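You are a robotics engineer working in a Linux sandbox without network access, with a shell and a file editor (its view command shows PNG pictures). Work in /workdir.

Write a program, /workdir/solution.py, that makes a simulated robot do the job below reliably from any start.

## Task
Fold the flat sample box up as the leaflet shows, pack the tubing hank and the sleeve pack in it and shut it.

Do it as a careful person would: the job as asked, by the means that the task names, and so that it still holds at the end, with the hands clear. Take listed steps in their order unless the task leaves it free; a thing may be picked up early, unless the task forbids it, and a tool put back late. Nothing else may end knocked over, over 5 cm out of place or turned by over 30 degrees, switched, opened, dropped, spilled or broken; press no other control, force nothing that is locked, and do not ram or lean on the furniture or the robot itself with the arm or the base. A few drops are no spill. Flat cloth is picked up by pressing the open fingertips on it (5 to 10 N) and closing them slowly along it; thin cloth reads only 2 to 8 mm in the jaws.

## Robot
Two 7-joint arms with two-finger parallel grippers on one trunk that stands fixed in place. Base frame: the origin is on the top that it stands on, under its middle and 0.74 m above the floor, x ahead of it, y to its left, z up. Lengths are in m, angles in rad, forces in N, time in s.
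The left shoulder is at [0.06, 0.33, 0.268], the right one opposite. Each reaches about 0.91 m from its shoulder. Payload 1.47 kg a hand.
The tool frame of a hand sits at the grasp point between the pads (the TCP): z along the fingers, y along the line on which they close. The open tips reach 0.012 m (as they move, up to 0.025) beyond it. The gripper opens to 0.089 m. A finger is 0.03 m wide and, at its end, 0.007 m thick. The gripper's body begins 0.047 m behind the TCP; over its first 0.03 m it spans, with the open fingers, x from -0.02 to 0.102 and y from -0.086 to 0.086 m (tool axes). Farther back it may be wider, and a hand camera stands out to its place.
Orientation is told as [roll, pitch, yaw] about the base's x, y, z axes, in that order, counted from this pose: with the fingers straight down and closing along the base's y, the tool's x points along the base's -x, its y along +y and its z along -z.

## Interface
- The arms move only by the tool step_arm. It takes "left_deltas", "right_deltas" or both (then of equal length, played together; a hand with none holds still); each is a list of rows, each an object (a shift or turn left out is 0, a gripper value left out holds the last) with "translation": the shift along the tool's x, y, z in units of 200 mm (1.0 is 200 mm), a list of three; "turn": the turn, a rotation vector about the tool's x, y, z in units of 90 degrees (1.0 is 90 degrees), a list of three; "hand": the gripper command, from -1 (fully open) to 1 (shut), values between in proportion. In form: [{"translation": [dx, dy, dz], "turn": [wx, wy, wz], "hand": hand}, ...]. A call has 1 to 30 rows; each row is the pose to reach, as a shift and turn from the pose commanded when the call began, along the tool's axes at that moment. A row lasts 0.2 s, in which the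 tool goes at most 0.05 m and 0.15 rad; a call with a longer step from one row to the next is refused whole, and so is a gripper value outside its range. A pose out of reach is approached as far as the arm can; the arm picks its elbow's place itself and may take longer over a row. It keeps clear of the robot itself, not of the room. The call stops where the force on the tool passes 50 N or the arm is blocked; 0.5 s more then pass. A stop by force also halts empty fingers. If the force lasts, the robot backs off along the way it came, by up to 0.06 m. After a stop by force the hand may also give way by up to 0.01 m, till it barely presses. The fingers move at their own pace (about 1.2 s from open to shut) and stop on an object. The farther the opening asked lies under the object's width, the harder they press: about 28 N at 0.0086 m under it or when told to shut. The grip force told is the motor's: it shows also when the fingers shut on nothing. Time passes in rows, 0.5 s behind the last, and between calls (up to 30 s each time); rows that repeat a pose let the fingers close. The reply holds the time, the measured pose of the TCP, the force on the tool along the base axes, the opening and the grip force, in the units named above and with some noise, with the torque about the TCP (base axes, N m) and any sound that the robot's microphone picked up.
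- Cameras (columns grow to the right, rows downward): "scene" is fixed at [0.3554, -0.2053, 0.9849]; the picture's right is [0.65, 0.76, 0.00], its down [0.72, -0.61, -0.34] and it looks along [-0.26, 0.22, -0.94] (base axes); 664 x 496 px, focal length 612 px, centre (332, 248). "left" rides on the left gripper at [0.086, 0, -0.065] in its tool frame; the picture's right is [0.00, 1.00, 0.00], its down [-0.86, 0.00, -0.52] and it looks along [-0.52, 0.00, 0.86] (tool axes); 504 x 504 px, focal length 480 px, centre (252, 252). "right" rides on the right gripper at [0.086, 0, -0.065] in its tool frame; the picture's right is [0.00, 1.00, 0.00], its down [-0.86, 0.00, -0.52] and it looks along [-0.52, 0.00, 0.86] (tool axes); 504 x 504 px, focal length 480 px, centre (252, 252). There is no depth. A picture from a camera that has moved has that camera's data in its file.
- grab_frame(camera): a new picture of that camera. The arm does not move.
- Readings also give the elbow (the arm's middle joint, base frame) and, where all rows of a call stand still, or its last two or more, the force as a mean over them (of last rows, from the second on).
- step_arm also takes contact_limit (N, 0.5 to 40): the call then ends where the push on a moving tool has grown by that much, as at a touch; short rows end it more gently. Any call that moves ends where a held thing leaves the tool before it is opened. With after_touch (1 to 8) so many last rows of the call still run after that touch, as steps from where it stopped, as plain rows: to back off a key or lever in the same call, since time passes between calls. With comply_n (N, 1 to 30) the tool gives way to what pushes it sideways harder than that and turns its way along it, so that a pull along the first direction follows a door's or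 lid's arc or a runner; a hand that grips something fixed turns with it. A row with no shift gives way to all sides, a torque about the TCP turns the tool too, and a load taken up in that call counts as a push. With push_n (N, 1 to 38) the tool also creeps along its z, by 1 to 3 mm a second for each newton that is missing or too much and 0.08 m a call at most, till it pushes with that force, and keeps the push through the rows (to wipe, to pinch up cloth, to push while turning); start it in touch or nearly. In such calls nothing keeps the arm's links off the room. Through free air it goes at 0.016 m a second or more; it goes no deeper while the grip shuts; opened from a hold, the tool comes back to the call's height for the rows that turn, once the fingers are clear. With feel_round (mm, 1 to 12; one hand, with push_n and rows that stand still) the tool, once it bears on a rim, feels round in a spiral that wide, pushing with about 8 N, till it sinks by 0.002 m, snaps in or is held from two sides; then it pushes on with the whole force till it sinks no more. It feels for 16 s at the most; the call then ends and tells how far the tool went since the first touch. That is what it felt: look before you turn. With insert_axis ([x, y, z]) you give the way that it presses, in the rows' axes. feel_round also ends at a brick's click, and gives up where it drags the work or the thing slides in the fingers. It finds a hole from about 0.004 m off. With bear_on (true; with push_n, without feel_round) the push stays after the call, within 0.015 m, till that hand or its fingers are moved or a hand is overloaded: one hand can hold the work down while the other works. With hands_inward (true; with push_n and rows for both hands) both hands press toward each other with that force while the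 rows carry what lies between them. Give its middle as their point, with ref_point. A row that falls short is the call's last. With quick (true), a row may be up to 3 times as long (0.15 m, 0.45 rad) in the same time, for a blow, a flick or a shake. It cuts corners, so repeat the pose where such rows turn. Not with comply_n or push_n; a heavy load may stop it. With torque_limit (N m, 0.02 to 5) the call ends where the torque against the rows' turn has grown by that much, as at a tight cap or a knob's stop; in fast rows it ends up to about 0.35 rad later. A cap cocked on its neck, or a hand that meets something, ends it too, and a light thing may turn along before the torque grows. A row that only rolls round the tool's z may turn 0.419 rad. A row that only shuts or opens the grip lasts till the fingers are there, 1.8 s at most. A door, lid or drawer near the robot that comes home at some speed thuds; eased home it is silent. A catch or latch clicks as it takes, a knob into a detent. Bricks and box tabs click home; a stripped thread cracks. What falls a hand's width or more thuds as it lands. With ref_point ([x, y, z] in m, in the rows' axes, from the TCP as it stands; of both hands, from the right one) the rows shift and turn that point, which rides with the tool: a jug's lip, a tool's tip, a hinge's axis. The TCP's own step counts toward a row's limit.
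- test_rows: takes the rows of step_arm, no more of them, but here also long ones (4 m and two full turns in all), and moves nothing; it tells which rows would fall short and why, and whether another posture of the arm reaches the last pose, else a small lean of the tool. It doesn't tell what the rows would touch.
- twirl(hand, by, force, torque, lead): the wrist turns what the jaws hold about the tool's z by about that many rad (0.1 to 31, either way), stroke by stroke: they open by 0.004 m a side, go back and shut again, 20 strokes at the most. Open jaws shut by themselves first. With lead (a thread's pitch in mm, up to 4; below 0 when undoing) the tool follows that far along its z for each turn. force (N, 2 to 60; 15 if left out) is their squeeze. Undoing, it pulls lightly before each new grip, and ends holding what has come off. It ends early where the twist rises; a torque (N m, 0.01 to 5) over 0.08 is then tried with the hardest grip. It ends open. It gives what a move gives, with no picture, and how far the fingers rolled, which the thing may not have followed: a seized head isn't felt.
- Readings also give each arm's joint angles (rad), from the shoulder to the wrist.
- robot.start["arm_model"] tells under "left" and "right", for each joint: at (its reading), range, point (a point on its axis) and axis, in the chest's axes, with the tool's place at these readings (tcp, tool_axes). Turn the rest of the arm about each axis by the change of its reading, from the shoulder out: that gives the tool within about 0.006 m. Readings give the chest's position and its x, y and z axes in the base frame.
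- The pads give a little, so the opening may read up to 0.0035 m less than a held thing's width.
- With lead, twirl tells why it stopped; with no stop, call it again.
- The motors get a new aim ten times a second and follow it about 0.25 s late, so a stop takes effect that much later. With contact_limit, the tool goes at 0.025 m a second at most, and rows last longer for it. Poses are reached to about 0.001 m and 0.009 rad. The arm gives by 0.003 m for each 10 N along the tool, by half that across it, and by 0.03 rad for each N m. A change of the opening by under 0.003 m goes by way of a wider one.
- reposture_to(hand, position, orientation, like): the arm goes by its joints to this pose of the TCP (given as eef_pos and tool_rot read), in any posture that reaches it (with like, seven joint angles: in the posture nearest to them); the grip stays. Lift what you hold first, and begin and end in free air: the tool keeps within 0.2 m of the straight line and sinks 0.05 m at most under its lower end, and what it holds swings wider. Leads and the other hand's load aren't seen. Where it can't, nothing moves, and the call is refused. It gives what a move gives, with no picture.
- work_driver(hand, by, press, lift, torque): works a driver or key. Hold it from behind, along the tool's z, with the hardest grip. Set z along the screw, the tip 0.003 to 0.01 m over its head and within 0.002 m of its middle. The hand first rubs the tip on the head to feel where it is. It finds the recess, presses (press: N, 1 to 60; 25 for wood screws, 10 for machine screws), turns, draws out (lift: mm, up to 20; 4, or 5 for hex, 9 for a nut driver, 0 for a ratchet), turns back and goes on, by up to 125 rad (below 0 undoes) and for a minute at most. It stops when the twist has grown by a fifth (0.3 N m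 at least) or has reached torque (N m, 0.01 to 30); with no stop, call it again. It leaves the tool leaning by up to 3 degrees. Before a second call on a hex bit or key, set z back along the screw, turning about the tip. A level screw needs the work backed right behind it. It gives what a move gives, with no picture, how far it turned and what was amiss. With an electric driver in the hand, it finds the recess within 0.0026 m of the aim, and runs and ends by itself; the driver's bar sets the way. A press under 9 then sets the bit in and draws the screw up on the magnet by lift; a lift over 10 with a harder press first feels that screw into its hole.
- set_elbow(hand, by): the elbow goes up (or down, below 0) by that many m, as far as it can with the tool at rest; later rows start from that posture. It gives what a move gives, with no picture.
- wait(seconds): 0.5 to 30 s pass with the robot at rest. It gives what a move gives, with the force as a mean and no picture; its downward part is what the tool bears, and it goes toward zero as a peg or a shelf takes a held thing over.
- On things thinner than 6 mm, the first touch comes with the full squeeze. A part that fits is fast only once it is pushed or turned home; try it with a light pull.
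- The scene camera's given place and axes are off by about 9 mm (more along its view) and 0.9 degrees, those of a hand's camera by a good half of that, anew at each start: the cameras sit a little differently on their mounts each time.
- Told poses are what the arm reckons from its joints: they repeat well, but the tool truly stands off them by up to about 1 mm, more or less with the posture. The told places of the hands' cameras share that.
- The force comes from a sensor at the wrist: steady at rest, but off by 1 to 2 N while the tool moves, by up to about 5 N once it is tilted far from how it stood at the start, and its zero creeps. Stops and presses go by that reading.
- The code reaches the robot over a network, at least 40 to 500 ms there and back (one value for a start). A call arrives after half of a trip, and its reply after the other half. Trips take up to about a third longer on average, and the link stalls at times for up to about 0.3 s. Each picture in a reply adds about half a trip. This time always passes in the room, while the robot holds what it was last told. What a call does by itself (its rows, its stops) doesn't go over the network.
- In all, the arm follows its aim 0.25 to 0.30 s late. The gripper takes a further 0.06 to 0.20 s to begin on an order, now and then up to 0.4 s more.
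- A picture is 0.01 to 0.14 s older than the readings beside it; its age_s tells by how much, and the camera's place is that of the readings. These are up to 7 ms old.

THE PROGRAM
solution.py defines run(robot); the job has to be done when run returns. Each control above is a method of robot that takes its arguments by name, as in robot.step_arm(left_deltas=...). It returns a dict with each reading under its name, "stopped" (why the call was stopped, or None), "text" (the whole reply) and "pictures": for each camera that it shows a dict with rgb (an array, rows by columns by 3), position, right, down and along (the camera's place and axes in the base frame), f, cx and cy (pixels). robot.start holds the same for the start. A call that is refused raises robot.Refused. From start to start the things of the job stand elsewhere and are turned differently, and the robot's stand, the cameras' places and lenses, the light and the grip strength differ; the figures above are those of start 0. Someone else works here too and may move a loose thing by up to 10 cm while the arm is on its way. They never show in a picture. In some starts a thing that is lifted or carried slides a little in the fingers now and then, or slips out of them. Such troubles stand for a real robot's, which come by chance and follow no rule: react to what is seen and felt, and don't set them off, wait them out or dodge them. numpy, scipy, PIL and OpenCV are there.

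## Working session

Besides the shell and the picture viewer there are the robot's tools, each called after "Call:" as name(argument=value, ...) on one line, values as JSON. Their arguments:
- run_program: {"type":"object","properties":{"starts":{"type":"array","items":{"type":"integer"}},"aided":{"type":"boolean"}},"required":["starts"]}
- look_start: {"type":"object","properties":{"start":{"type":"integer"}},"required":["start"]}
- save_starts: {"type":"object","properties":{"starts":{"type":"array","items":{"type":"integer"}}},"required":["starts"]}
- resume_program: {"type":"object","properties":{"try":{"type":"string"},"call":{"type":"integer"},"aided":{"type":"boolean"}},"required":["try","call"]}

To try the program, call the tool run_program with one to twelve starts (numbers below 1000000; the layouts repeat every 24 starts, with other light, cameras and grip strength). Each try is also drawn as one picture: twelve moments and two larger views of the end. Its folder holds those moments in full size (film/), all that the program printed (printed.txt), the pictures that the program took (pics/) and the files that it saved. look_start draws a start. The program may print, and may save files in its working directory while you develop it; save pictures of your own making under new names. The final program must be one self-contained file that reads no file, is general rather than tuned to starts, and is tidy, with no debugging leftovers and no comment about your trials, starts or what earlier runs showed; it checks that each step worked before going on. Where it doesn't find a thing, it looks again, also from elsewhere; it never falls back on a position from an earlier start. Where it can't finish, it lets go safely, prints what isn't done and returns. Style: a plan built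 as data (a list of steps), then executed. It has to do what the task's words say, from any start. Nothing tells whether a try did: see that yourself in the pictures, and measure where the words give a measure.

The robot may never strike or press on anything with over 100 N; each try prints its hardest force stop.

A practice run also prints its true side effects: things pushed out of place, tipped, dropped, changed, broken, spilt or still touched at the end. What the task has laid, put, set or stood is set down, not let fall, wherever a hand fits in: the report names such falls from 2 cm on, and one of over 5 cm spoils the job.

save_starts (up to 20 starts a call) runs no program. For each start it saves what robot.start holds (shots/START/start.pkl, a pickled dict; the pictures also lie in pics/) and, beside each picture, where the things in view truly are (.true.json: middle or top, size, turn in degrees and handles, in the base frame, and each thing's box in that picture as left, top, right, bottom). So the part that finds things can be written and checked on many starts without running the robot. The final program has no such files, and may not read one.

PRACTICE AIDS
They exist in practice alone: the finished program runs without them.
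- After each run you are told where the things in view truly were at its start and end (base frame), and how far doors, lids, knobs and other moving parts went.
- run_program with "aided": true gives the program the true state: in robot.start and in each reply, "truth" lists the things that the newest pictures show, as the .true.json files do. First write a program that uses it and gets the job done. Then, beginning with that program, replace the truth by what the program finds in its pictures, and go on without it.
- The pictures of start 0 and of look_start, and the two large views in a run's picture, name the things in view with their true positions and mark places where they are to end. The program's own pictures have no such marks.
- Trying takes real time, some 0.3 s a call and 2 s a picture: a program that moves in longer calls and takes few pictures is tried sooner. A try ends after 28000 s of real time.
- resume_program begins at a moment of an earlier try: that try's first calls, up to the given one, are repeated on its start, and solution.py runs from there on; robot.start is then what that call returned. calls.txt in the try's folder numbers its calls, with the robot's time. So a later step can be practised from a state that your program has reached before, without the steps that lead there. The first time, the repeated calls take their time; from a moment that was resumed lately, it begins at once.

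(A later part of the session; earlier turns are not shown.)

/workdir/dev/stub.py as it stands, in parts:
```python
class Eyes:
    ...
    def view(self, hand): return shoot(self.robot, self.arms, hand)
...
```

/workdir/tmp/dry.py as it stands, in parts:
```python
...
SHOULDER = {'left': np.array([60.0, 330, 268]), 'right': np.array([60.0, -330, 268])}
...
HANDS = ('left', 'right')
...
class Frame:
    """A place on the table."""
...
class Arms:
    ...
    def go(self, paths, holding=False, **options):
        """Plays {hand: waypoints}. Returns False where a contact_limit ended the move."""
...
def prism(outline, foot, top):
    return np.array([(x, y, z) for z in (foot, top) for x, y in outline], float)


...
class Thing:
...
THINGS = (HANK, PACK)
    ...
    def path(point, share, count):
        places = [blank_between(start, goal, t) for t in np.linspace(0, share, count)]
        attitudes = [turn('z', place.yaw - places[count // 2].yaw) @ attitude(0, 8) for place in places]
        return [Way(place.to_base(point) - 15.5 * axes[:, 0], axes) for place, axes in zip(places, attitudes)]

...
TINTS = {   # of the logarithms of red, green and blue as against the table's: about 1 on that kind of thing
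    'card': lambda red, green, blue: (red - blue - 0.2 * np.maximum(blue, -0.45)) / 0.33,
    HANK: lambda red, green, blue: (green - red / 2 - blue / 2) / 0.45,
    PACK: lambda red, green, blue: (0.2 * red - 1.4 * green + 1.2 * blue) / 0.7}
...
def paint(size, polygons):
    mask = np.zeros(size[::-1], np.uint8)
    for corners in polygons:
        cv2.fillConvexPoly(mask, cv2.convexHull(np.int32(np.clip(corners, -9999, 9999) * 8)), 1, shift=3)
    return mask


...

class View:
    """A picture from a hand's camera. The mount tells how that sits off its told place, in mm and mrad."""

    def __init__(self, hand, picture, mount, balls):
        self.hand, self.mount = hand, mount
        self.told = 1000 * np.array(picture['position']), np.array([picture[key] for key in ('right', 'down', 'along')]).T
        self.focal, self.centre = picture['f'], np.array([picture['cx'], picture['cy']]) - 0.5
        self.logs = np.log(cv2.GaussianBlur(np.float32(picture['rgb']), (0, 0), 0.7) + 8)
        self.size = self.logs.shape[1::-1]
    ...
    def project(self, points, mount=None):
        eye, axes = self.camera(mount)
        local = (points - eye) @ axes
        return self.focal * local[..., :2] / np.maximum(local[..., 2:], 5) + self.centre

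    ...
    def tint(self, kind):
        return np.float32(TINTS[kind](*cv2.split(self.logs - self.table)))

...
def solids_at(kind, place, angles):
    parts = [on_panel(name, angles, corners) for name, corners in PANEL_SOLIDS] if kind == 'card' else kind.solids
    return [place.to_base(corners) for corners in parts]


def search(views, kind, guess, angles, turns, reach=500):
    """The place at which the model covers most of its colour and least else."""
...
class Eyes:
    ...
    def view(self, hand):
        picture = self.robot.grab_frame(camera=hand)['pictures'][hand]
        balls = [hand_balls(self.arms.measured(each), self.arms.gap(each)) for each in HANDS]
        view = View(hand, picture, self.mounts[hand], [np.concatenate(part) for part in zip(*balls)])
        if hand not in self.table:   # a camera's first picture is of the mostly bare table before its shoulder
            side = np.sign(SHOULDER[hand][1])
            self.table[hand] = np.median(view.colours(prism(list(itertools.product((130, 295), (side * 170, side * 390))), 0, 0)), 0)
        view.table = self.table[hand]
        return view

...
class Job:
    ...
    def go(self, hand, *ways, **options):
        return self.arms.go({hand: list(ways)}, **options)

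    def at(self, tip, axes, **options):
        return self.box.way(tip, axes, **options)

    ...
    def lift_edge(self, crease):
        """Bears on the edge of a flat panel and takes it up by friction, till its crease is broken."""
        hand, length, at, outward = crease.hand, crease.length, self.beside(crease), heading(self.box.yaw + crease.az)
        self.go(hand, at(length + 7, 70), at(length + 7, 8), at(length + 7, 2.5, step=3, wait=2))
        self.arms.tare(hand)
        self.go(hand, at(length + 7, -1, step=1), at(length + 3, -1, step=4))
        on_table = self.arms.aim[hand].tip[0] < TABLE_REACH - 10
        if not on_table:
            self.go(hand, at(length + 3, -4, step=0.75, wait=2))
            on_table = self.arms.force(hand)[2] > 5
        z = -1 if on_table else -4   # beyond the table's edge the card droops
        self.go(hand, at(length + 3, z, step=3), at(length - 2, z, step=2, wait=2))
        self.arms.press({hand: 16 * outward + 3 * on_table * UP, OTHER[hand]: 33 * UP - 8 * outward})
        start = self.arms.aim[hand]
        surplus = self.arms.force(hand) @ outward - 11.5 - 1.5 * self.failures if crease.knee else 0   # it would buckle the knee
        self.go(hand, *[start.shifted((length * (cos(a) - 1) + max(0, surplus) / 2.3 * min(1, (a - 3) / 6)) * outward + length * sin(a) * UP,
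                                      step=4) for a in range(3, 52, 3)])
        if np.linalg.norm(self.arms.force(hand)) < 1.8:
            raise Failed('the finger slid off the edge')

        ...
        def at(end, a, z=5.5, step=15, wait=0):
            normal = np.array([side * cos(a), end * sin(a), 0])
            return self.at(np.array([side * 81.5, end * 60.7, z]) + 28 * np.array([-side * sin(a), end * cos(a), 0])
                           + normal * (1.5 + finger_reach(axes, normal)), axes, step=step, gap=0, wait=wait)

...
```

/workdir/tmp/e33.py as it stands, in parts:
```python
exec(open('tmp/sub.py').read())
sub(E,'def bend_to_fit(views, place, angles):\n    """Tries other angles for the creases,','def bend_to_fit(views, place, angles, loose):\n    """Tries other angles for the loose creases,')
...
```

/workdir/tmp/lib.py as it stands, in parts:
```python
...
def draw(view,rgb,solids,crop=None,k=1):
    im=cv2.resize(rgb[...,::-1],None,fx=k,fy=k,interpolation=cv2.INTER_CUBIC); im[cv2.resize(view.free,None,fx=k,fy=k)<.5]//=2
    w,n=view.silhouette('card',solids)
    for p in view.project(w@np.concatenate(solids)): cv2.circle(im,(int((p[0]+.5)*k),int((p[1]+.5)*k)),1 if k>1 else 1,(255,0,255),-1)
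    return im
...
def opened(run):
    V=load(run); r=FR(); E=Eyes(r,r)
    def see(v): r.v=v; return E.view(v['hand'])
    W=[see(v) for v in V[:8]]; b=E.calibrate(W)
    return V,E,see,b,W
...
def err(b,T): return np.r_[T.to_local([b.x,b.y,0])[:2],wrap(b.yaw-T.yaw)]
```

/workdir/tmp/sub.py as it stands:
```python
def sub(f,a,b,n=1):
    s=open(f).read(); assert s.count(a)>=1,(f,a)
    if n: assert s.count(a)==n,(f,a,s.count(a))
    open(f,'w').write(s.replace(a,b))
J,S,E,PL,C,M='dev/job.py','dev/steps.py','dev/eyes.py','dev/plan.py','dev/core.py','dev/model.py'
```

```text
truly, parts that move: flat sample box inner wall turns from 90 (shut) to 0 (open) degrees: 0 at the start, 0 to 108.6 on the way, 90.8 at the end; flat sample box wall top turns from 90 (shut) to 0 (open) degrees: -0 at the start, -0 to 99 on the way, 88.2 at the end; flat sample box right front ear turns from 90 (shut) to 0 (open) degrees: -0 at the start, -75.7 to 143.8 on the way, 89.5 at the end; flat sample box front wall turns from 90 (shut) to 0 (open) degrees: -0 at the start, -0 to 91.3 on the way, 89.2 at the end; flat sample box left front ear turns from 90 (shut) to 0 (open) degrees: -0 at the start, -74.2 to 143.9 on the way, 89.5 at the end; flat sample box left side turns from 90 (shut) to 0 (open) degrees: 0 at the start, 0 to 159.1 on the way, 90.3 at the end; flat sample box right side turns from 90 (shut) to 0 (open) degrees: 0 at the start, 0 to 159.6 on the way, 91.9 at the end; flat sample box left back ear turns from 90 (shut) to 0 (open) degrees: 0 at the start, -74.1 to 116.7 on the way, 89.3 at the end
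fold: the finger slid off the edge
roll_in: the inner wall did not go down
The box is folded, packed and shut.

start 44: the program ran to its end; ended at 1251 s after 480 calls; force stops 0; side effects: none; picture: runs/087_start44/film.png
truly, at the start (base frame, m): flat sample box middle [0.262, -0.065, 0.002], turned 73.0 degrees; tubing hank middle [0.229, -0.285, 0.009], turned 44.0 degrees; flat sample box inside top [0.26, -0.065, 0.003], turned 73.0 degrees; sleeve pack middle [0.313, 0.204, 0.013], turned 161.0 degrees; flat sample box right front ear middle [0.372, 0.006, 0.002], turned to -0.0 degrees (shut 90.0, open 0.0); flat sample box right side middle [0.291, 0.031, 0.002], turned to 0.0 degrees (shut 90.0, open 0.0); flat sample box inner wall middle [0.385, -0.103, 0.002], turned to 0.0 degrees (shut 90.0, open 0.0); flat sample box wall top middle [0.364, -0.096, 0.002], turned to -0.0 degrees (shut 90.0, open 0.0); flat sample box front wall middle [0.342, -0.09, 0.002], turned to -0.0 degrees (shut 90.0, open 0.0); flat sample box right back ear middle [0.212, 0.055, 0.002], turned to 0.0 degrees (shut 90.0, open 0.0); flat sample box left front ear middle [0.314, -0.187, 0.002], turned to -0.0 degrees (shut 90.0, open 0.0); flat sample box back wall middle [0.181, -0.041, 0.002], turned to -0.0 degrees (shut 90.0, open 0.0); flat sample box right lid wing middle [0.13, 0.07, 0.002], turned to 0.0 degrees (shut 90.0, open 0.0); flat sample box left side middle [0.232, -0.162, 0.002], turned to 0.0 degrees (shut 90.0, open 0.0); yellow probe sleeve middle [0.302, 0.449, 0.007], turned -90.0 degrees; flat sample box lid middle [0.106, -0.018, 0.002], turned to -0.0 degrees (shut 90.0, open 0.0)
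truly, at the end (base frame, m): flat sample box middle [0.207, -0.053, 0.002], turned -3.0 degrees; flat sample box inside top [0.207, -0.051, 0.003], turned -3.0 degrees; flat sample box wall top middle [0.204, -0.114, 0.041], turned to 88.9 degrees (shut 90.0, open 0.0); flat sample box lid middle [0.207, -0.046, 0.04], turned to 93.9 degrees (shut 90.0, open 0.0); flat sample box right lid wing middle [0.282, -0.052, 0.026], turned to 96.4 degrees (shut 90.0, open 0.0); flat sample box lid flap middle [0.204, -0.106, 0.024], turned to 85.4 degrees (shut 90.0, open 0.0); flat sample box right side middle [0.288, -0.057, 0.021], turned to 91.8 degrees (shut 90.0, open 0.0); flat sample box inner wall middle [0.204, -0.11, 0.021], turned to 90.1 degrees (shut 90.0, open 0.0); flat sample box front wall middle [0.204, -0.117, 0.021], turned to 89.2 degrees (shut 90.0, open 0.0); flat sample box back wall middle [0.21, 0.012, 0.021], turned to 86.8 degrees (shut 90.0, open 0.0); flat sample box left lid wing middle [0.131, -0.045, 0.025], turned to 94.9 degrees (shut 90.0, open 0.0); flat sample box left side middle [0.125, -0.049, 0.021], turned to 90.2 degrees (shut 90.0, open 0.0); yellow probe sleeve middle [0.302, 0.449, 0.007], turned -90.0 degrees
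truly, parts that move: flat sample box right front ear turns from 90 (shut) to 0 (open) degrees: -0 at the start, -74.2 to 143.6 on the way, 89.5 at the end; flat sample box right side turns from 90 (shut) to 0 (open) degrees: 0 at the start, 0 to 159.1 on the way, 91.8 at the end; flat sample box inner wall turns from 90 (shut) to 0 (open) degrees: 0 at the start, 0 to 108 on the way, 90.1 at the end; flat sample box wall top turns from 90 (shut) to 0 (open) degrees: -0 at the start, -0.2 to 98.5 on the way, 88.9 at the end; flat sample box front wall turns from 90 (shut) to 0 (open) degrees: -0 at the start, -0 to 91.5 on the way, 89.2 at the end; flat sample box right back ear turns from 90 (shut) to 0 (open) degrees: 0 at the start, -74.2 to 115.2 on the way, 89.4 at the end; flat sample box left front ear turns from 90 (shut) to 0 (open) degrees: -0 at the start, -77.7 to 146.8 on the way, 89.5 at the end; flat sample box back wall turns from 90 (shut) to 0 (open) degrees: -0 at the start, -0.2 to 90.7 on the way, 86.8 at the end
fold: the finger slid off the edge
The box is folded, packed and shut.

start 41: the program ran to its end; ended at 1251 s after 575 calls; force stops 0; side effects: none; picture: runs/087_start41/film.png
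truly, at the start (base frame, m): flat sample box middle [0.126, 0.09, 0.002], turned -87.0 degrees; tubing hank middle [0.228, 0.33, 0.009], turned -44.0 degrees; flat sample box inside top [0.128, 0.09, 0.003], turned -87.0 degrees; sleeve pack middle [0.039, -0.151, 0.013], turned 166.0 degrees; leaflet middle [0.514, 0.07, 0.133], turned -84.0 degrees; flat sample box lid flap middle [0.362, 0.101, 0.002], turned to 0.0 degrees (shut 90.0, open 0.0); flat sample box lid middle [0.288, 0.098, 0.002], turned to -0.0 degrees (shut 90.0, open 0.0); flat sample box right lid wing middle [0.295, 0.007, 0.002], turned to 0.0 degrees (shut 90.0, open 0.0); flat sample box left lid wing middle [0.286, 0.189, 0.002], turned to 0.0 degrees (shut 90.0, open 0.0); flat sample box back wall middle [0.21, 0.094, 0.002], turned to -0.0 degrees (shut 90.0, open 0.0); flat sample box right back ear middle [0.214, -0.007, 0.002], turned to 0.0 degrees (shut 90.0, open 0.0); flat sample box left back ear middle [0.204, 0.195, 0.002], turned to 0.0 degrees (shut 90.0, open 0.0); flat sample box right side middle [0.131, -0.011, 0.002], turned to 0.0 degrees (shut 90.0, open 0.0); flat sample box left side middle [0.121, 0.191, 0.002], turned to 0.0 degrees (shut 90.0, open 0.0)
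truly, at the end (base frame, m): flat sample box middle [0.205, -0.058, 0.002], turned 0.0 degrees; flat sample box inside top [0.205, -0.057, 0.003], turned 0.0 degrees; flat sample box wall top middle [0.204, -0.12, 0.041], turned to 89.3 degrees (shut 90.0, open 0.0); flat sample box lid middle [0.205, -0.051, 0.04], turned to 93.6 degrees (shut 90.0, open 0.0); flat sample box right lid wing middle [0.281, -0.054, 0.026], turned to 92.6 degrees (shut 90.0, open 0.0); flat sample box lid flap middle [0.204, -0.111, 0.025], turned to 85.6 degrees (shut 90.0, open 0.0); flat sample box right side middle [0.286, -0.059, 0.021], turned to 92.0 degrees (shut 90.0, open 0.0); flat sample box inner wall middle [0.204, -0.116, 0.021], turned to 89.8 degrees (shut 90.0, open 0.0); flat sample box front wall middle [0.204, -0.123, 0.021], turned to 89.2 degrees (shut 90.0, open 0.0); flat sample box back wall middle [0.205, 0.007, 0.021], turned to 86.8 degrees (shut 90.0, open 0.0); flat sample box left lid wing middle [0.129, -0.053, 0.026], turned to 93.9 degrees (shut 90.0, open 0.0); leaflet middle [0.514, 0.07, 0.133], turned -84.0 degrees; flat sample box left side middle [0.123, -0.058, 0.021], turned to 90.2 degrees (shut 90.0, open 0.0)
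truly, parts that move: flat sample box lid flap turns from 90 (shut) to 0 (open) degrees: 0 at the start, 0 to 113.3 on the way, 85.6 at the end; flat sample box lid turns from 90 (shut) to 0 (open) degrees: -0 at the start, -0.1 to 93.7 on the way, 93.6 at the end; flat sample box right lid wing turns from 90 (shut) to 0 (open) degrees: 0 at the start, 0 to 169.4 on the way, 92.6 at the end; flat sample box left lid wing turns from 90 (shut) to 0 (open) degrees: 0 at the start, -0.1 to 170.3 on the way, 93.9 at the end; flat sample box back wall turns from 90 (shut) to 0 (open) degrees: -0 at the start, -0.2 to 90.7 on the way, 86.8 at the end; flat sample box right back ear turns from 90 (shut) to 0 (open) degrees: 0 at the start, -74.1 to 117.8 on the way, 89.4 at the end; flat sample box left back ear turns from 90 (shut) to 0 (open) degrees: 0 at the start, -74.8 to 116.8 on the way, 89.3 at the end; flat sample box right side turns from 90 (shut) to 0 (open) degrees: 0 at the start, -0.1 to 159.1 on the way, 92 at the end
fold: the finger slid off the edge
roll_in: the inner wall did not go down
The box is folded, packed and shut.

start 28: the program ran to its end; ended at 1109 s after 488 calls; force stops 0; side effects: none; picture: runs/087_start28/film.png
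truly, at the start (base frame, m): flat sample box middle [0.165, -0.039, 0.002], turned 110.0 degrees; tubing hank middle [0.261, -0.258, 0.009], turned 168.0 degrees; flat sample box inside top [0.164, -0.04, 0.003], turned 110.0 degrees; sleeve pack middle [0.207, 0.204, 0.013], turned -92.0 degrees; flat sample box left front ear middle [0.28, -0.104, 0.002], turned to -0.0 degrees (shut 90.0, open 0.0); flat sample box left side middle [0.2, -0.134, 0.002], turned to 0.0 degrees (shut 90.0, open 0.0); flat sample box inner wall middle [0.286, 0.006, 0.002], turned to 0.0 degrees (shut 90.0, open 0.0); flat sample box wall top middle [0.265, -0.002, 0.002], turned to -0.0 degrees (shut 90.0, open 0.0); flat sample box right front ear middle [0.21, 0.085, 0.002], turned to -0.0 degrees (shut 90.0, open 0.0); flat sample box front wall middle [0.244, -0.01, 0.002], turned to -0.0 degrees (shut 90.0, open 0.0); flat sample box left back ear middle [0.122, -0.162, 0.002], turned to 0.0 degrees (shut 90.0, open 0.0); flat sample box right side middle [0.13, 0.056, 0.002], turned to 0.0 degrees (shut 90.0, open 0.0)
truly, at the end (base frame, m): flat sample box middle [0.206, -0.056, 0.002], turned -2.0 degrees; flat sample box inside top [0.206, -0.054, 0.003], turned -2.0 degrees; flat sample box wall top middle [0.204, -0.117, 0.041], turned to 89.5 degrees (shut 90.0, open 0.0); flat sample box lid middle [0.207, -0.049, 0.04], turned to 93.4 degrees (shut 90.0, open 0.0); flat sample box right lid wing middle [0.283, -0.054, 0.026], turned to 92.1 degrees (shut 90.0, open 0.0); flat sample box lid flap middle [0.205, -0.109, 0.025], turned to 85.7 degrees (shut 90.0, open 0.0); flat sample box right side middle [0.287, -0.058, 0.021], turned to 92.0 degrees (shut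 90.0, open 0.0); flat sample box front wall middle [0.204, -0.12, 0.021], turned to 89.2 degrees (shut 90.0, open 0.0); flat sample box inner wall middle [0.205, -0.113, 0.021], turned to 89.6 degrees (shut 90.0, open 0.0); flat sample box back wall middle [0.208, 0.009, 0.021], turned to 86.7 degrees (shut 90.0, open 0.0); flat sample box left lid wing middle [0.13, -0.049, 0.026], turned to 92.9 degrees (shut 90.0, open 0.0); flat sample box left side middle [0.125, -0.053, 0.021], turned to 90.3 degrees (shut 90.0, open 0.0); yellow probe sleeve middle [0.252, 0.449, 0.007], turned -90.0 degrees
truly, parts that move: flat sample box left front ear turns from 90 (shut) to 0 (open) degrees: -0 at the start, -73.4 to 146 on the way, 89.5 at the end; flat sample box left side turns from 90 (shut) to 0 (open) degrees: 0 at the start, 0 to 158.8 on the way, 90.3 at the end; flat sample box inner wall turns from 90 (shut) to 0 (open) degrees: 0 at the start, -0.9 to 108.1 on the way, 89.6 at the end; flat sample box wall top turns from 90 (shut) to 0 (open) degrees: -0 at the start, -0 to 99 on the way, 89.5 at the end; flat sample box right front ear turns from 90 (shut) to 0 (open) degrees: -0 at the start, -75.8 to 141.2 on the way, 89.5 at the end; flat sample box front wall turns from 90 (shut) to 0 (open) degrees: -0 at the start, -0 to 90.8 on the way, 89.2 at the end; flat sample box left back ear turns from 90 (shut) to 0 (open) degrees: 0 at the start, -73.3 to 117.2 on the way, 89.3 at the end; flat sample box right side turns from 90 (shut) to 0 (open) degrees: 0 at the start, 0 to 159.6 on the way, 92 at the end
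fold: the finger slid off the edge
roll_in: the inner wall did not go down
The box is folded, packed and shut.
```

```bash
cd /workdir; bash dev/sum.sh | cut -c1-900 | sed -E 's/NOTE //g; s/the finger slid off the edge/SLID/g; s/the inner wall did not go down/JAM/g' | sed -E 's/(RS|LS|LFE|RFE|LBE|RBE)[0-9]+//g' | cut -c5-520; grep "calib" runs/087_*/log.txt | cut -c9-40
```

```text
start28 |su |puasslpa#22 |mobo#46 (-2,7,2) |forisi#63 RBE-43RFE-43 |folesi#92 LBE-42LFE-42 |foea#122  |foea#143  |mobo#163 |fofrwa#178 #194 fold SLID |fofrwa#200 FW52WT38 |roin#226 #239 roll_in JAM IW22WT54 |roin#245 FW89IW88WT91 |mobo#271 (0,2,0) |folewi#286 LW94(2,0,0) |fofl#314 FLAP59 |foriwi#340 RW93 |lili#368 BW21(3,2,0) |rabawa#390 BW37(2,0,0) |patuha#408 |paslpa#434 |shli#460 BW87FLAP86LID93(-1,2,-2) | refused 0 END ['1086s'] own
box is folded, packed and shut.
start33 |su |puasslpa#22 |mobo#46 (-2,6,2) |forisi#62 RBE-42RFE-42 |folesi#92 LBE-42LFE-42 |foea#121  |foea#141  |mobo#161 |fofrwa#176 #194 fold SLID WT3 |fofrwa#200 FW52WT37 |roin#226 #239 roll_in JAM IW24WT54 |roin#245 FW89IW92WT87(2,-1,0) |mobo#272 (2,-1,0) |folewi#287 LW93 |fofl#315 FLAP58 |foriwi#341 RW92 |lili#368 BW20 |rabawa#388 BW37 |patuha#407 |paslpa#433 |shli#459 BW87FLAP86LID93 | refused 0 END ['994s'] own
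box is folded, packed and shut.
start35 |su (0,2,0) |puasslpa#22 (0,2,0) |mobo#46 (-3,5,-1) |forisi#63 RBE-43RFE-43 |folesi#92 LBE-42LFE-42 |foea#121  |foea#142  |mobo#162 (0,2,0) |fofrwa#177 #194 fold SLID |fofrwa#200 FW52WT39 |roin#227 FW89IW91WT88 |mobo#254 |folewi#269 #282 passed its limit at 50 N (the readings are from after the stop); the commanded pose is now the measured one #282 fold a move fell short: stopped in row 6 (left hand): the force on the tool passed its limit at 50  |folewi#288 LW94 |fofl#315 FLAP60 |foriwi#340 RW94 |lili#
box is folded, packed and shut.
start36 |su |puasslpa#22 |mobo#46 (-4,5,0) |mobo#64 (-4,5,0) |forisi#80 RBE-43RFE-43 |folesi#109 LBE-42LFE-42 |foea#138  |foea#158 (-2,0,-0) |mobo#178 |fofrwa#193 FW52WT36 |roin#220 #232 roll_in JAM IW23WT55 |roin#238 #251 roll_in JAM |roin#257 FW89IW87WT92 |mobo#284 |folewi#299 LW94 |fofl#327 FLAP59 |foriwi#354 RW94 |lili#383 BW17LID6 |rabawa#403 BW35 |patuha#421 |paslpa#447 |shli#473 BW87FLAP85LID94(2,2,-7) | refused 0 END ['1061s'] own
box is folded, packed and shut.
start38 |su #18 survey the blank is nowhere to be seen |su#18 #37 survey the blank is nowhere to be seen |su#37 #56 survey the blank is nowhere to be seen |su#56 #75 survey the blank is nowhere to be seen |su#75 #94 survey the blank is nowhere to be seen |su#94 #113 survey the blank is nowhere to be seen #113 STOPPED find the blank, the hank and the pack six attempts did not do it | refused 0 END ['216s'] nk; pack the sleeve pack; shut the lid.
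start39 |su |puasslpa#22 |mobo#46 (-9,6,-1) |mobo#64 (-2,2,0) |forisi#81 RBE-42RFE-42 |folesi#110 LBE-42LFE-42 |foea#139  |foea#160 (-1,3,-1) |mobo#180 |fofrwa#195 #212 fold SLID WT4 |fofrwa#218 FW52WT38 |roin#244 FW89IW91WT88 |mobo#271 |folewi#286 LW94 |fofl#317 FLAP58 |foriwi#343 RW92 |lili#371 BW19LID5 |rabawa#390 BW36 |patuha#407 |paslpa#433 (2,-1,-0) |shli#459 BW87FLAP86LID93(-3,2,-1) | refused 0 END ['971s'] dge
box is folded, packed and shut.
start40 |su |puasslpa#22 |mobo#46 (-10,1,-2) |mobo#63 (-2,0,-1) |forisi#79 RBE-43RFE-43 |folesi#108 LBE-42LFE-42 |foea#138 (2,1,0) |foea#159 (-1,7,-4) |mobo#179 |fofrwa#194 #210 fold SLID |fofrwa#216 FW52WT38 |roin#243 FW89IW94WT85 |mobo#272 |folewi#287 LW95 |fofl#315 FLAP62 |foriwi#340 RW95(1,2,0) |lili#367 BW19LID5 |rabawa#387 BW36 |patuha#405 |paslpa#431 |shli#457 BW87FLAP86IW91LID93WT88(0,6,-4) | refused 0 END ['1208s'] dge
box is folded, packed and shut.
start41 |su |puasslpa#22 |mobo#46 (-4,4,-6) |mobo#63 (-2,-1,-2) |mobo#80 (-6,-2,-8) |mobo#98 (-1,0,-10) |mobo#115 (-1,-1,-7) |mobo#134 (-1,-0,-2) |forisi#151 RBE-42RFE-42 |folesi#180 LBE-43LFE-43 |foea#209 (2,1,0) |foea#229  |mobo#250 |fofrwa#265 #282 fold SLID FW6WT4 |fofrwa#288 FW52WT38 |roin#316 #329 roll_in JAM IW20WT54 |roin#335 FW89IW90WT89 |mobo#362 (0,2,0) |folewi#377 LW94 |fofl#404 FLAP59 |foriwi#431 RW93 |lili#459 BW20 |rabawa#480 BW37 |patuha#497 |paslpa#523 |shli#549 BW87FLAP86LID94(-2,1,-0) | refus
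box is folded, packed and shut.
start43 |su |puasslpa#22 #28 put_aside the sleeve pack is no longer where it was seen |puasslpa#35 |mobo#59 (-4,3,-1) |mobo#78 (-3,3,0) |forisi#95 RBE-43RFE-43(2,0,1) |folesi#123 LBE-42LFE-42 |foea#152 (2,0,-0) |foea#172  |mobo#192 |fofrwa#207 #225 fold SLID WT4 |fofrwa#231 FW52WT38 |roin#257 FW89IW94WT84 |mobo#284 |folewi#299 LW95 |fofl#327 FLAP59 |foriwi#354 RW94 |lili#382 BW21 |rabawa#401 BW37 |patuha#419 |paslpa#445 |shli#471 BW87FLAP85IW91LID94WT88(0,3,-4) | refused 0 END ['1151s'] dge
box is folded, packed and shut.
start44 |su |puasslpa#22 |mobo#46 (-13,-3,-3) |mobo#62 (-3,-0,-1) |forisi#78 RBE-42RFE-42 |folesi#106 LBE-44LFE-44 |foea#135 (0,2,1) |foea#155 (-2,1,0) |mobo#175 |fofrwa#190 #207 fold SLID |fofrwa#213 FW52WT41 |roin#240 FW89IW88WT91 |mobo#267 |folewi#282 LW96 |fofl#309 FLAP60 |foriwi#334 RW97 |lili#362 BW20LID3 |rabawa#381 BW36 |patuha#399 |paslpa#425 |shli#451 BW87FLAP85LID94(-3,4,-3) | refused 0 END ['1227s'] dge
box is folded, packed and shut.
start45 |su |puasslpa#22 |mobo#46 (-13,-1,3) |mobo#64 (-4,1,0) |forisi#80 RBE-42RFE-42 |folesi#109 LBE-43LFE-43 |foea#139  |foea#159  |mobo#179 |fofrwa#194 #210 fold SLID WT4 |fofrwa#216 FW52WT37 |roin#243 FW89IW95WT84 |mobo#270 |folewi#285 LW94 |fofl#312 FLAP58 |foriwi#338 RW93 |lili#367 BW18LID5 |rabawa#386 BW35 |patuha#406 |paslpa#432 |shli#458 BW52FLAP41IW92LID51WT87(-3,8,-1) |mobo#486 |shli#501 #513 shut_lid the lid caught on something LW90(-3,-6,1) |shli#519 #531 shut_lid the lid caught on something (-2,-
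start47 |su |puasslpa#22 |mobo#46 (-2,7,3) |forisi#64 RBE-43RFE-43 |folesi#93 LBE-42LFE-42 |foea#122  |foea#142  |mobo#162 |fofrwa#177 #193 fold SLID |fofrwa#199 FW52WT38 |roin#225 #237 roll_in JAM IW22WT55(1,-2,0) |roin#243 FW89IW91WT88 |mobo#269 |folewi#284 LW94 |fofl#311 FLAP59 |foriwi#337 RW94 |lili#365 BW21 |rabawa#385 BW37 |patuha#402 |paslpa#428 |shli#454 BW87FLAP86LID93(-1,4,-1) | refused 0 END ['1046s'] own
box is folded, packed and shut.
Dec 24 08:59:44 UTC 2026
_start28/log.txt:NOTE calib 0.98
_start33/log.txt:NOTE calib 0.99
_start35/log.txt:NOTE calib 0.97
_start36/log.txt:NOTE calib 0.99
_start38/log.txt:NOTE calib 0.53
_start38/log.txt:NOTE calib 0.53
_start38/log.txt:NOTE calib 0.52
_start38/log.txt:NOTE calib 0.55
_start38/log.txt:NOTE calib 0.54
_start38/log.txt:NOTE calib 0.55
_start39/log.txt:NOTE calib 0.97
_start40/log.txt:NOTE calib 0.97
_start41/log.txt:NOTE calib 0.98
_start43/log.txt:NOTE calib 0.99
_start44/log.txt:NOTE calib 0.94
_start45/log.txt:NOTE calib 0.97
_start47/log.txt:NOTE calib 0.99
```

```bash
cd /workdir && cat > tmp/v11.py <<'P'
exec(open('/workdir/tmp/lib.py').read())
V,E,see,b,W=opened(sys.argv[1]); ims=[]
print(E.table, b)
for i in eval(sys.argv[2]):
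    v=V[i]; view=W[i]; im=draw(view,pic(v)['rgb'],solids_at('card',Frame(*v['box']),v['angles']))
    t=np.uint8(np.clip(view.tint('card')*128+64,0,255)); ims.append(np.vstack([im,cv2.cvtColor(t,cv2.COLOR_GRAY2BGR)]))
cv2.imwrite('tmp/a.png',cv2.resize(np.hstack(ims),None,fx=.7,fy=.7,interpolation=cv2.INTER_AREA))
P
python3 tmp/v11.py 087_start38 "[0,1,6,7]"
```

```text
{'left': array([5. , 4.9, 4.7], dtype=float32), 'right': array([5.1, 5. , 4.7], dtype=float32)} None
```

View /workdir/tmp/a.png

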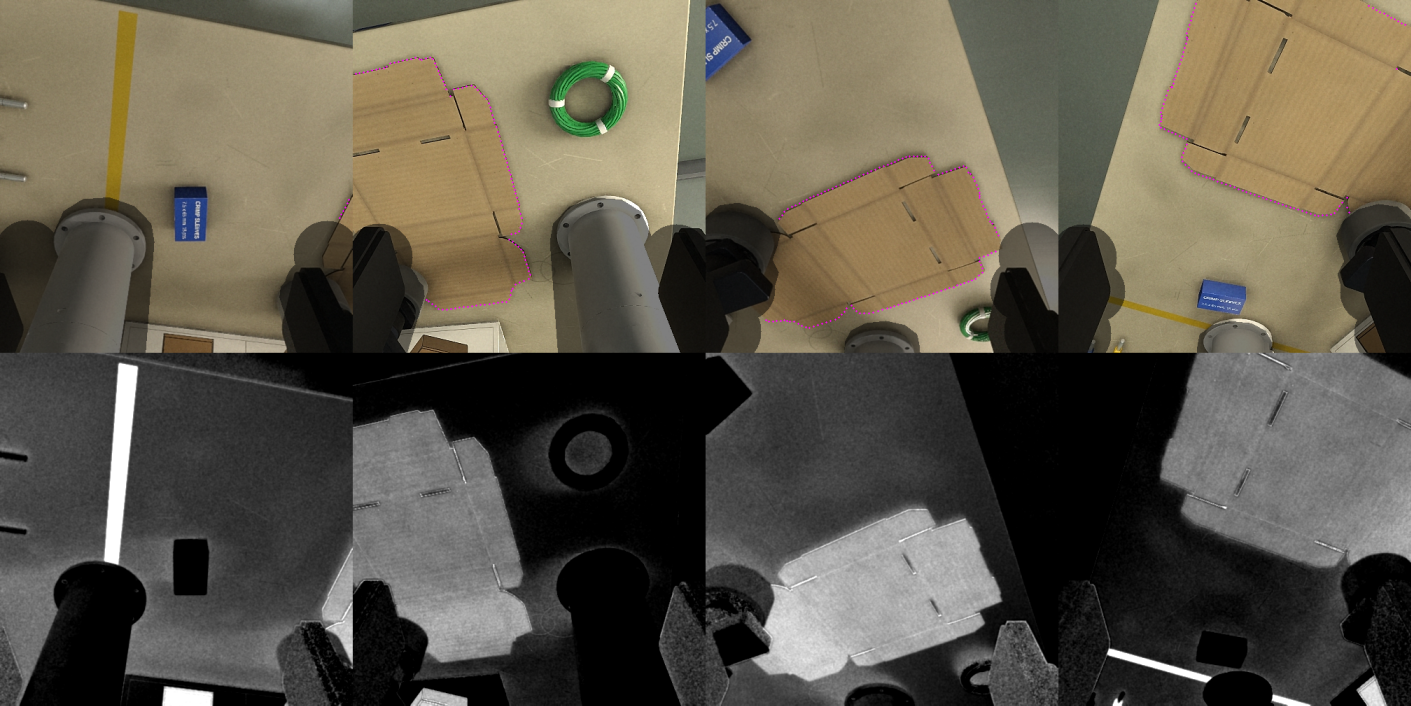

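```bash
cd /workdir && cat > tmp/e34.py <<'P'
exec(open('tmp/sub.py').read())
sub(E,"""        if hand not in self.table:   # a camera's first picture is of the mostly bare table before its shoulder
            side = np.sign(SHOULDER[hand][1])
            self.table[hand] = np.median(view.colours(prism(list(itertools.product((130, 295), (side * 170, side * 390))), 0, 0)), 0)
""","""        if hand not in self.table:   # a camera's first picture is of the table before its shoulder
            side = np.sign(SHOULDER[hand][1])
            self.table[hand] = bare(view.colours(prism(list(itertools.product((130, 295), (side * 170, side * 410))), 0, 0)))
""")
sub(E,"class View:",'''def bare(colours):
    """The table's colour among these, of which many may be the card's and some the things'."""
    for thing in THINGS:
        colours = colours[TINTS[thing](*(colours - np.median(colours, 0)).T) < 0.5]
    tint = TINTS['card'](*(colours - np.median(colours, 0)).T)
    return np.median(colours[np.abs(tint - np.percentile(tint, 25)) < 0.35], 0)


class View:''')
P
python3 tmp/e34.py; cat > tmp/v12.py <<'P'
exec(open('/workdir/tmp/lib.py').read())
import glob,os
notes=[]
def log(*a): notes.append(a)
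for run in sys.argv[1:]:
    run=os.path.basename(run)
    try: V,E,see,b,W=opened(run)
    except Exception as e: print(run,'x',repr(e)[:50]); continue
    T=Frame(*V[7]['box']); S=solids_at('card',T,{}); out={h:[[],[]] for h in HANDS}
    for w in W:
        m=paint(w.size,[w.project(s) for s in S]); t=w.tint('card'); k=lambda n: np.ones((n,n),np.uint8)
        i=(cv2.erode(m,k(5))>0)&(cv2.erode(m,k(25))==0)&(w.free>0); o=(cv2.dilate(m,k(25))>0)&(cv2.dilate(m,k(9))==0)&(w.free>0)
        if i.sum()>500: out[w.hand][0].append(np.median(t[i])); out[w.hand][1].append(np.median(t[o]))
    print(run[1:].replace('_start',':'), notes[-1][1], b and f'{np.abs(err(b,T)).max():.1f}', *[f'{min(o[0]):.2f}/{max(o[1]):.2f}' for o in out.values()], end=' | ', flush=True)
P
(python3 tmp/v12.py runs/087_* runs/077_* > tmp/o1.txt & python3 tmp/v12.py runs/079_* runs/078_* > tmp/o2.txt; wait); cat tmp/o1.txt tmp/o2.txt
```

```text
87:28 0.98 0.6 0.84/0.19 0.97/0.15 | 87:33 0.99 0.7 0.93/0.26 0.96/0.17 | 87:35 0.96 2.0 0.87/0.11 0.96/0.14 | 87:36 0.99 0.7 0.79/0.15 1.00/0.16 | 87:38 0.92 0.3 0.87/0.11 0.85/0.09 | 87:39 0.97 0.6 0.92/0.09 0.93/0.08 | 87:40 0.97 0.9 0.87/0.16 0.89/0.15 | 87:41 0.98 1.0 1.00/0.33 0.86/0.12 | 87:43 0.99 0.7 0.93/0.26 0.99/0.14 | 87:44 0.94 0.7 0.84/0.03 0.86/0.07 | 87:45 0.98 0.7 0.89/0.20 0.97/0.28 | 87:47 0.99 0.4 0.89/0.25 0.97/0.16 | 77:10 0.98 0.8 0.83/0.10 0.93/0.15 | 77:17 0.97 1.3 0.99/0.27 0.90/0.23 | 77:20 0.98 1.6 0.84/0.09 0.91/0.15 | 77:3 0.98 1.2 0.86/0.09 0.99/0.15 | 77:5 0.99 0.7 0.90/0.17 0.98/0.18 | 77:7 0.97 1.5 0.88/0.06 0.98/0.16 | 79:0 0.99 0.5 0.85/0.05 0.90/0.09 | 79:1 0.95 1.8 0.88/0.06 0.91/0.12 | 79:17 0.98 1.2 0.99/0.27 0.90/0.23 | 79:18 0.91 0.3 0.98/0.22 0.85/0.16 | 79:2 0.97 1.9 0.88/0.14 0.86/0.10 | 79:3 0.98 1.2 0.86/0.09 1.00/0.15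 | 79:4 0.98 0.8 0.82/0.14 0.93/0.15 | 79:6 0.99 1.4 0.85/0.24 0.94/0.15 | 79:8 0.96 0.7 0.75/0.03 0.85/0.10 | 78:1 0.95 1.9 0.88/0.11 0.90/0.12 | 78:10 0.98 0.7 0.83/0.10 0.93/0.15 | 78:13 0.98 0.6 0.90/0.14 0.95/0.24 | 78:17 0.97 1.4 0.99/0.26 0.90/0.23 | 78:22 0.9 1.5 0.80/0.07 0.95/0.15 | 78:3 0.98 1.4 0.86/0.09 1.00/0.15 | 78:5 0.99 0.7 0.90/0.11 0.98/0.18 | 78:7 0.96 1.4 0.82/0.06 0.95/0.16 | 
```

```bash
cd /workdir && awk '/^ACT fold front/{f++} f>=1' runs/087_start33/log.txt | grep -v "EST\|SEE" | sed -n '4,36p' | cut -c1-170; echo; grep -A3 -B8 "^#282" runs/087_start35/log.txt | cut -c1-200 | head -14
```

```text
#179 359s | l [5.1 25.8 140.2] e[0. 0. 0.] F[-0.1 0.2 0.3] g0.0
#181 361s | l [4.6 27.1 56. ] e[-0.4 1.1 -0.2] F[0.2 0.1 0.3] g0.0 q[130 -30 -63 170 66 -18 91]
#182 364s | l [5.1 26.5 14.9] e[0.1 0.5 -0.3] F[0.1 -0.1 0.1] g0.0 q[151 -41 -92 171 46 -33 98]
#183 365s | l [5.4 26.2 10.5] e[0.4 0.2 2.3] F[1.3 2.6 11. ] g0.0 q[153 -42 -94 171 45 -35 98]
#184 367s | l [5.4 26.2 10.3] e[-1.2 -0.2 8.1] F[-0.9 4.5 27.8] g0.0 q[153 -43 -95 171 44 -35 98]
#185 368s | l [5.4 26.2 10.2] e[-1.2 0.6 9. ] F[0.3 7.7 33.6] g0.0 q[153 -42 -95 171 44 -35 98]
#187 371s | r [-0.1 -169.9 1.6] e[-0.1 0.2 -0.9] F[0.4 0.1 -0.3] g0.0
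#188 373s | r [0.3 -166.7 -0.5] e[0.3 -0.5 0.5] F[-1. -1.7 2.4] g0.0
#189 374s | r [0.4 -166.6 -0.5] e[0.4 -0.4 3.5] F[-3.9 -2.3 10.8] g0.0
#190 376s | r [0.3 -162.5 -0.5] e[0.3 -1.4 0.5] F[-0.8 -5.1 2.5] g0.0
#191 378s | r [0.2 -162.3 -0.5] e[1.1 -5.4 1.4] F[0.1 -12.7 3.6] g0.0
#192 379s | r [0.2 -162.2 -0.4] e[0.8 -6.6 1.4] F[-0.1 -15.9 3.3] g0.0
#193 386s | r [-0.6 -132.7 55.4] e[-0. 0.7 -1.2] F[-0.5 0. -0.3] g0.0
#194 387s | r [-0.2 -126.6 62.1] e[0.5 0.4 -0.3] F[-0.5 -0. -0.1] g0.0
NOTE fold the finger slid off the edge
#195 390s | l [5.7 26.4 139.6] e[0.4 0.4 -0.4] F[-0.4 0.4 -0.3] g0.0 | r [-0.5 -126.5 139.4] e[-0.4 0.1 -0.6] F[-0.6 -0. -0.2] g0.0
#196 392s | r [-49. -116.5 265.9] e[0. 0. 0.] F[-0.5 0.5 -0.1] g0.0
#197 394s | l [107.8 82.9 266. ] e[0. 0. 0.] F[-0.3 0.4 -0.6] g0.0
#198 396s | l [107.6 82.6 266. ] e[-0.1 -0.2 -0. ] F[0.1 0.2 -0.3] g88.9 | r [-49. -117. 265.5] e[0.1 -0.5 -0.4] F[-0.5 -0.1 0. ] g88.9
ACT fold front wall  
#201 406s | r [-48.9 -116.4 265.3] e[0.2 -0.2 -0.6] F[-0.5 -0.1 -0. ] g0.0 | l [107.3 83. 265.9] e[-0.2 -0.3 -0.1] F[0.2 -0.1 -0.3] g0.0
#202 408s | r [0.6 -170.1 139.7] e[0. 0. 0.] F[-0.4 0.1 -0.4] g0.0
#203 410s | l [4.7 26. 139.8] e[0. 0. 0.] F[0. -0.2 0.3] g0.0
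#205 411s | l [6. 26.5 56.6] e[1. 0.5 0.4] F[0.4 -0.4 0.4] g0.0 q[129 -29 -62 169 67 -17 91]
#206 414s | l [5.8 26.2 15.6] e[0.8 0.2 0.3] F[-0.1 -0.3 0.1] g0.0 q[151 -40 -92 171 46 -33 99]
#207 416s | l [5.8 25.9 10.6] e[0.8 -0.1 2.4] F[0.5 2. 7.1] g0.0 q[153 -41 -94 171 45 -34 99]
#208 418s | l [5.7 25.8 10.1] e[-0.5 -1. 9. ] F[-0.3 5.8 31.2] g0.0 q[154 -42 -95 171 44 -35 99]
#210 420s | r [-0.9 -169.4 3.4] e[-0.9 0.7 0.9] F[-0.4 -0.1 -0.3] g0.0
#211 422s | r [-0.8 -166.1 -0.5] e[-0.8 0.1 0.5] F[0.2 0.2 1.7] g0.0
#212 424s | r [-0.8 -166.1 -0.5] e[-0.8 0.1 3.5] F[-2.8 0.5 9.1] g0.0
#213 425s | r [-1.6 -162.5 -0.4] e[-1.6 -1.4 0.6] F[-0.2 -3.4 0.3] g0.0
#214 427s | r [-1.6 -161.9 -0.4] e[-0.5 -5.8 2.3] F[-0.9 -13.8 4. ] g0.0
#215 434s | r [-1.9 -133.8 56.5] e[-0.7 -1.5 0.9] F[0.3 -4. 2. ] g0.0

#272 587s | r [26.5 172.5 140. ] e[0. 0. 0.] F[0. -0. 0.2] g0.0
#274 588s | r [25.8 171.7 55.1] e[-0.2 -0.3 -0.2] F[-0.1 -0.1 0.3] g0.0
#275 591s | r [25.2 171.2 13.9] e[-0.8 -0.8 -0.4] F[-0.1 0. 0.1] g0.0
#276 593s | r [25.6 171.8 9.8] e[-0.4 -0.2 2.5] F[-1.3 -2. 5.9] g0.0
#277 595s | r [25.5 171.8 9.4] e[4.8 3.1 8.6] F[1.9 -0.5 16.7] g0.0
#278 598s | r [25.7 172.1 9. ] e[10.4 6.4 14.8] F[6.1 -1.4 27.3] g0.0
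#279 599s | r [25.6 172. 8.9] e[12.8 8.4 18. ] F[8. 0.2 31.7] g0.0
#281 602s | l [-131.5 171.2 3.4] e[-0.8 -0.8 0.9] F[0.1 -0. 0.1] g0.0
#282 604s | l [-130.4 171.2 0. ] e[-3.7 -0.8 1. ] F[0.5 -0.1 0.8] g0.0 stopped in row 6 (left hand): the force on the tool passed its limit at 50 N (the readings are from after the stop); the commande
NOTE fold a move fell short: stopped in row 6 (left hand): the force on the tool passed its limit at 50 N (the readings are from after the stop); the commanded 
#283 606s | l [-129.9 171.5 139.3] e[0.5 0.3 -0.7] F[0.1 -0.2 -0.1] g0.0 | r [25.3 171.7 139.7] e[0.1 -0.3 -0.3] F[-0.2 0.2 0.3] g0.0
#284 608s | r [66.4 -66.3 266.3] e[0. 0. 0.] F[-0.3 -0. 0.1] g0.0
```

```bash
cd /workdir && cat > tmp/q1.py <<'P'
import glob,re,sys
for d in sorted(glob.glob('runs/07[89]_*')+glob.glob('runs/087_*')):
    L=open(d+'/log.txt').read().split('\n'); out=[]; on=False; prev=None
    for l in L:
        if l.startswith('ACT'): on=l.startswith('ACT fold front'); prev=None; done=False
        if not on or done: continue
        m=re.search(r'\| r \[(.*?)\] e\[(.*?)\] F\[(.*?)\]',l)
        if m and l.count('|')<=2:
            p,e,F=[[float(x) for x in g.split()] for g in m.groups()]
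            if prev and prev[0][2]<3 and p[2]>30:
                out.append(f'z{prev[0][2]:.1f} F{-prev[2][1]:.0f},{prev[2][2]:.0f} e{-prev[1][1]:.1f}>'+(f'OK{-F[1]:.1f}' if abs(F[1])+abs(F[2])>1.8 else '--')); done=True
            prev=(p,e,F)
    print(d[6:].replace('_start',':'),' | '.join(out))
P
python3 tmp/q1.py
```

```text
78:1 z0.0 F8,2 e2.2>-- | z0.2 F7,2 e3.4>-- | z-0.1 F7,2 e2.7>-- | z0.1 F8,2 e3.7>--
78:10 z-0.5 F7,4 e2.7>-- | z-0.5 F9,3 e4.4>-- | z-0.4 F9,2 e4.0>OK5.4
78:13 z-0.2 F8,4 e3.7>OK5.6
78:17 z0.0 F8,3 e3.1>OK5.7
78:22 z0.1 F8,2 e3.2>-- | z0.1 F8,3 e3.0>OK5.6
78:3 z0.3 F8,2 e4.1>-- | z0.1 F7,2 e2.7>-- | z0.2 F8,2 e3.6>-- | z0.4 F8,3 e2.9>--
78:5 z0.0 F8,3 e3.5>-- | z0.1 F7,2 e3.7>OK6.2
78:7 z0.0 F9,2 e3.7>OK6.2
79:0 z-0.1 F14,4 e6.1>OK6.3
79:1 z0.1 F15,4 e6.4>-- | z0.1 F15,4 e6.6>OK6.3
79:17 z0.3 F15,3 e5.9>OK6.5
79:18 z0.2 F14,4 e5.6>OK6.3
79:2 z0.0 F15,2 e6.9>-- | z-0.1 F15,3 e6.8>OK5.7
79:3 z0.4 F16,4 e5.4>-- | z0.4 F16,2 e6.2>OK5.8
79:4 z0.0 F14,4 e6.9>OK5.4
79:6 z0.3 F17,2 e7.3>-- | z0.2 F15,4 e5.3>OK5.8
79:8 z-0.1 F14,4 e5.9>-- | z0.0 F14,4 e6.8>OK6.0
87:28 z-0.2 F14,4 e5.8>-- | z-0.5 F14,4 e5.8>OK4.0
87:33 z-0.4 F16,3 e6.6>-- | z-0.4 F14,4 e5.8>OK4.0
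87:35 z0.3 F15,2 e4.7>-- | z0.2 F15,2 e6.6>OK4.6
87:36 z-3.6 F16,-1 e5.7>OK4.8
87:38 
87:39 z0.1 F16,5 e7.1>-- | z0.1 F15,4 e5.6>OK2.3
87:40 z-0.4 F13,2 e4.5>-- | z0.0 F16,4 e6.5>OK3.8
87:41 z-0.1 F15,2 e6.5>-- | z-0.3 F16,5 e6.2>OK1.9
87:43 z-0.2 F16,4 e7.1>-- | z-0.3 F15,2 e5.2>OK4.2
87:44 z1.6 F14,3 e6.0>-- | z1.7 F16,4 e6.6>OK5.1
87:45 z0.1 F14,3 e5.3>-- | z-0.1 F15,2 e5.4>OK2.4
87:47 z0.2 F15,4 e5.4>-- | z-0.2 F15,4 e5.5>OK5.7
```

```bash
cd /workdir && cat > tmp/e35.py <<'P'
exec(open('tmp/sub.py').read())
sub(J,"self.go(hand, at(length + 7, -1, step=1), at(length + 3, -1, step=4))","self.go(hand, at(length + 3, 2.5, step=4), at(length + 3, -1, step=1, wait=1))")
sub(J,"self.go(hand, at(length + 3, z, step=3), at(length - 2, z, step=2, wait=2))","self.go(hand, at(length + 3, z, step=3), at(length - 2, z, step=1.5, wait=2))")
sub(J,"- 11.5 - 1.5 * self.failures","- 10 - 1.5 * self.failures")
P
python3 tmp/e35.py
cat > tmp/q2.py <<'P'
import sys,re
for run in sys.argv[1:]:
    L=open(f'runs/{run}/log.txt').read().split('\n'); i=[k for k,l in enumerate(L) if l.startswith('ACT shut')][0]; print(run)
    for l in L[i+4:]:
        if l.startswith('ACT') or ' SEE ' in l: break
        m=re.match(r'(#\d+) \S+ \| (\w) \[(.*?)\] e\[(.*?)\] F\[(.*?)\] g(\S+)(.*)',l)
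        if m and '|' not in m[7]:
            p,e,F=[[round(float(x)) for x in g.split()] for g in m.groups()[2:5]]
            if m[2]=='l' and p[2]<100 or m[2]=='r' and abs(F[2])>20 or 'stop' in m[7]: print(' ',m[1],m[2],*p,'e',*e,'F',*F,'g'+m[6],'STOP' if 'stop' in m[7] else '')
P
python3 tmp/q2.py 087_start45 087_start36 087_start33
```

```text
087_start45
  #467 r 88 -60 37 e 8 3 12 F 5 1 24 g0.0 
  #468 r 87 -60 37 e 9 3 13 F 5 0 27 g0.0 
  #472 l 0 -26 53 e 0 -2 3 F -1 -2 6 g77.9 
  #473 l 1 -19 54 e 1 -1 1 F 0 -1 1 g60.5 STOP
  #474 r 86 -60 37 e 8 3 12 F 5 0 29 g0.0 
  #475 l 0 -19 55 e 0 -1 1 F 0 -2 2 g60.5 
  #476 l 0 -22 57 e 0 2 10 F 0 0 1 g52.7 STOP
  #477 r 86 -60 36 e 7 3 12 F 2 -2 32 g0.0 
  #478 l 0 -25 48 e 0 -1 2 F -1 -2 4 g52.4 
  #479 l 0 -55 58 e 0 0 0 F 0 1 0 g52.0 
087_start36
  #482 r 87 -60 37 e 8 3 11 F 5 0 24 g0.0 
  #486 l -1 -24 52 e -1 -1 2 F -1 -2 5 g78.1 
  #487 l -1 -18 54 e -1 0 1 F 0 -2 1 g63.7 STOP
  #488 r 86 -60 36 e 7 3 11 F 4 0 28 g0.0 
  #489 l -1 -18 54 e -1 0 0 F 0 0 2 g59.2 
  #490 l 0 -23 54 e 0 0 8 F -4 6 18 g54.7 
  #491 l 0 -24 53 e 0 0 7 F -2 5 16 g53.6 
  #492 l 0 -24 53 e 0 0 6 F 0 3 15 g54.4 
  #493 l 0 -24 48 e 0 0 2 F 1 -2 3 g52.5 
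  #494 l 0 -55 58 e 0 0 0 F 0 0 0 g52.0 
087_start33
  #468 r 87 -60 37 e 7 4 12 F 6 1 26 g0.0 
  #472 l 1 -25 53 e 1 -1 3 F 0 -3 6 g78.5 
  #473 l 1 -19 54 e 1 -1 1 F 0 -2 3 g60.3 
  #474 l 1 -25 48 e 1 -1 1 F -1 -2 4 g53.3 
  #475 l 1 -26 44 e 1 29 -13 F 0 0 0 g52.0 STOP
  #476 r 85 -60 37 e 6 3 11 F 2 -2 30 g0.0 
  #477 l 1 -56 58 e 1 0 0 F 0 0 0 g52.0 
```

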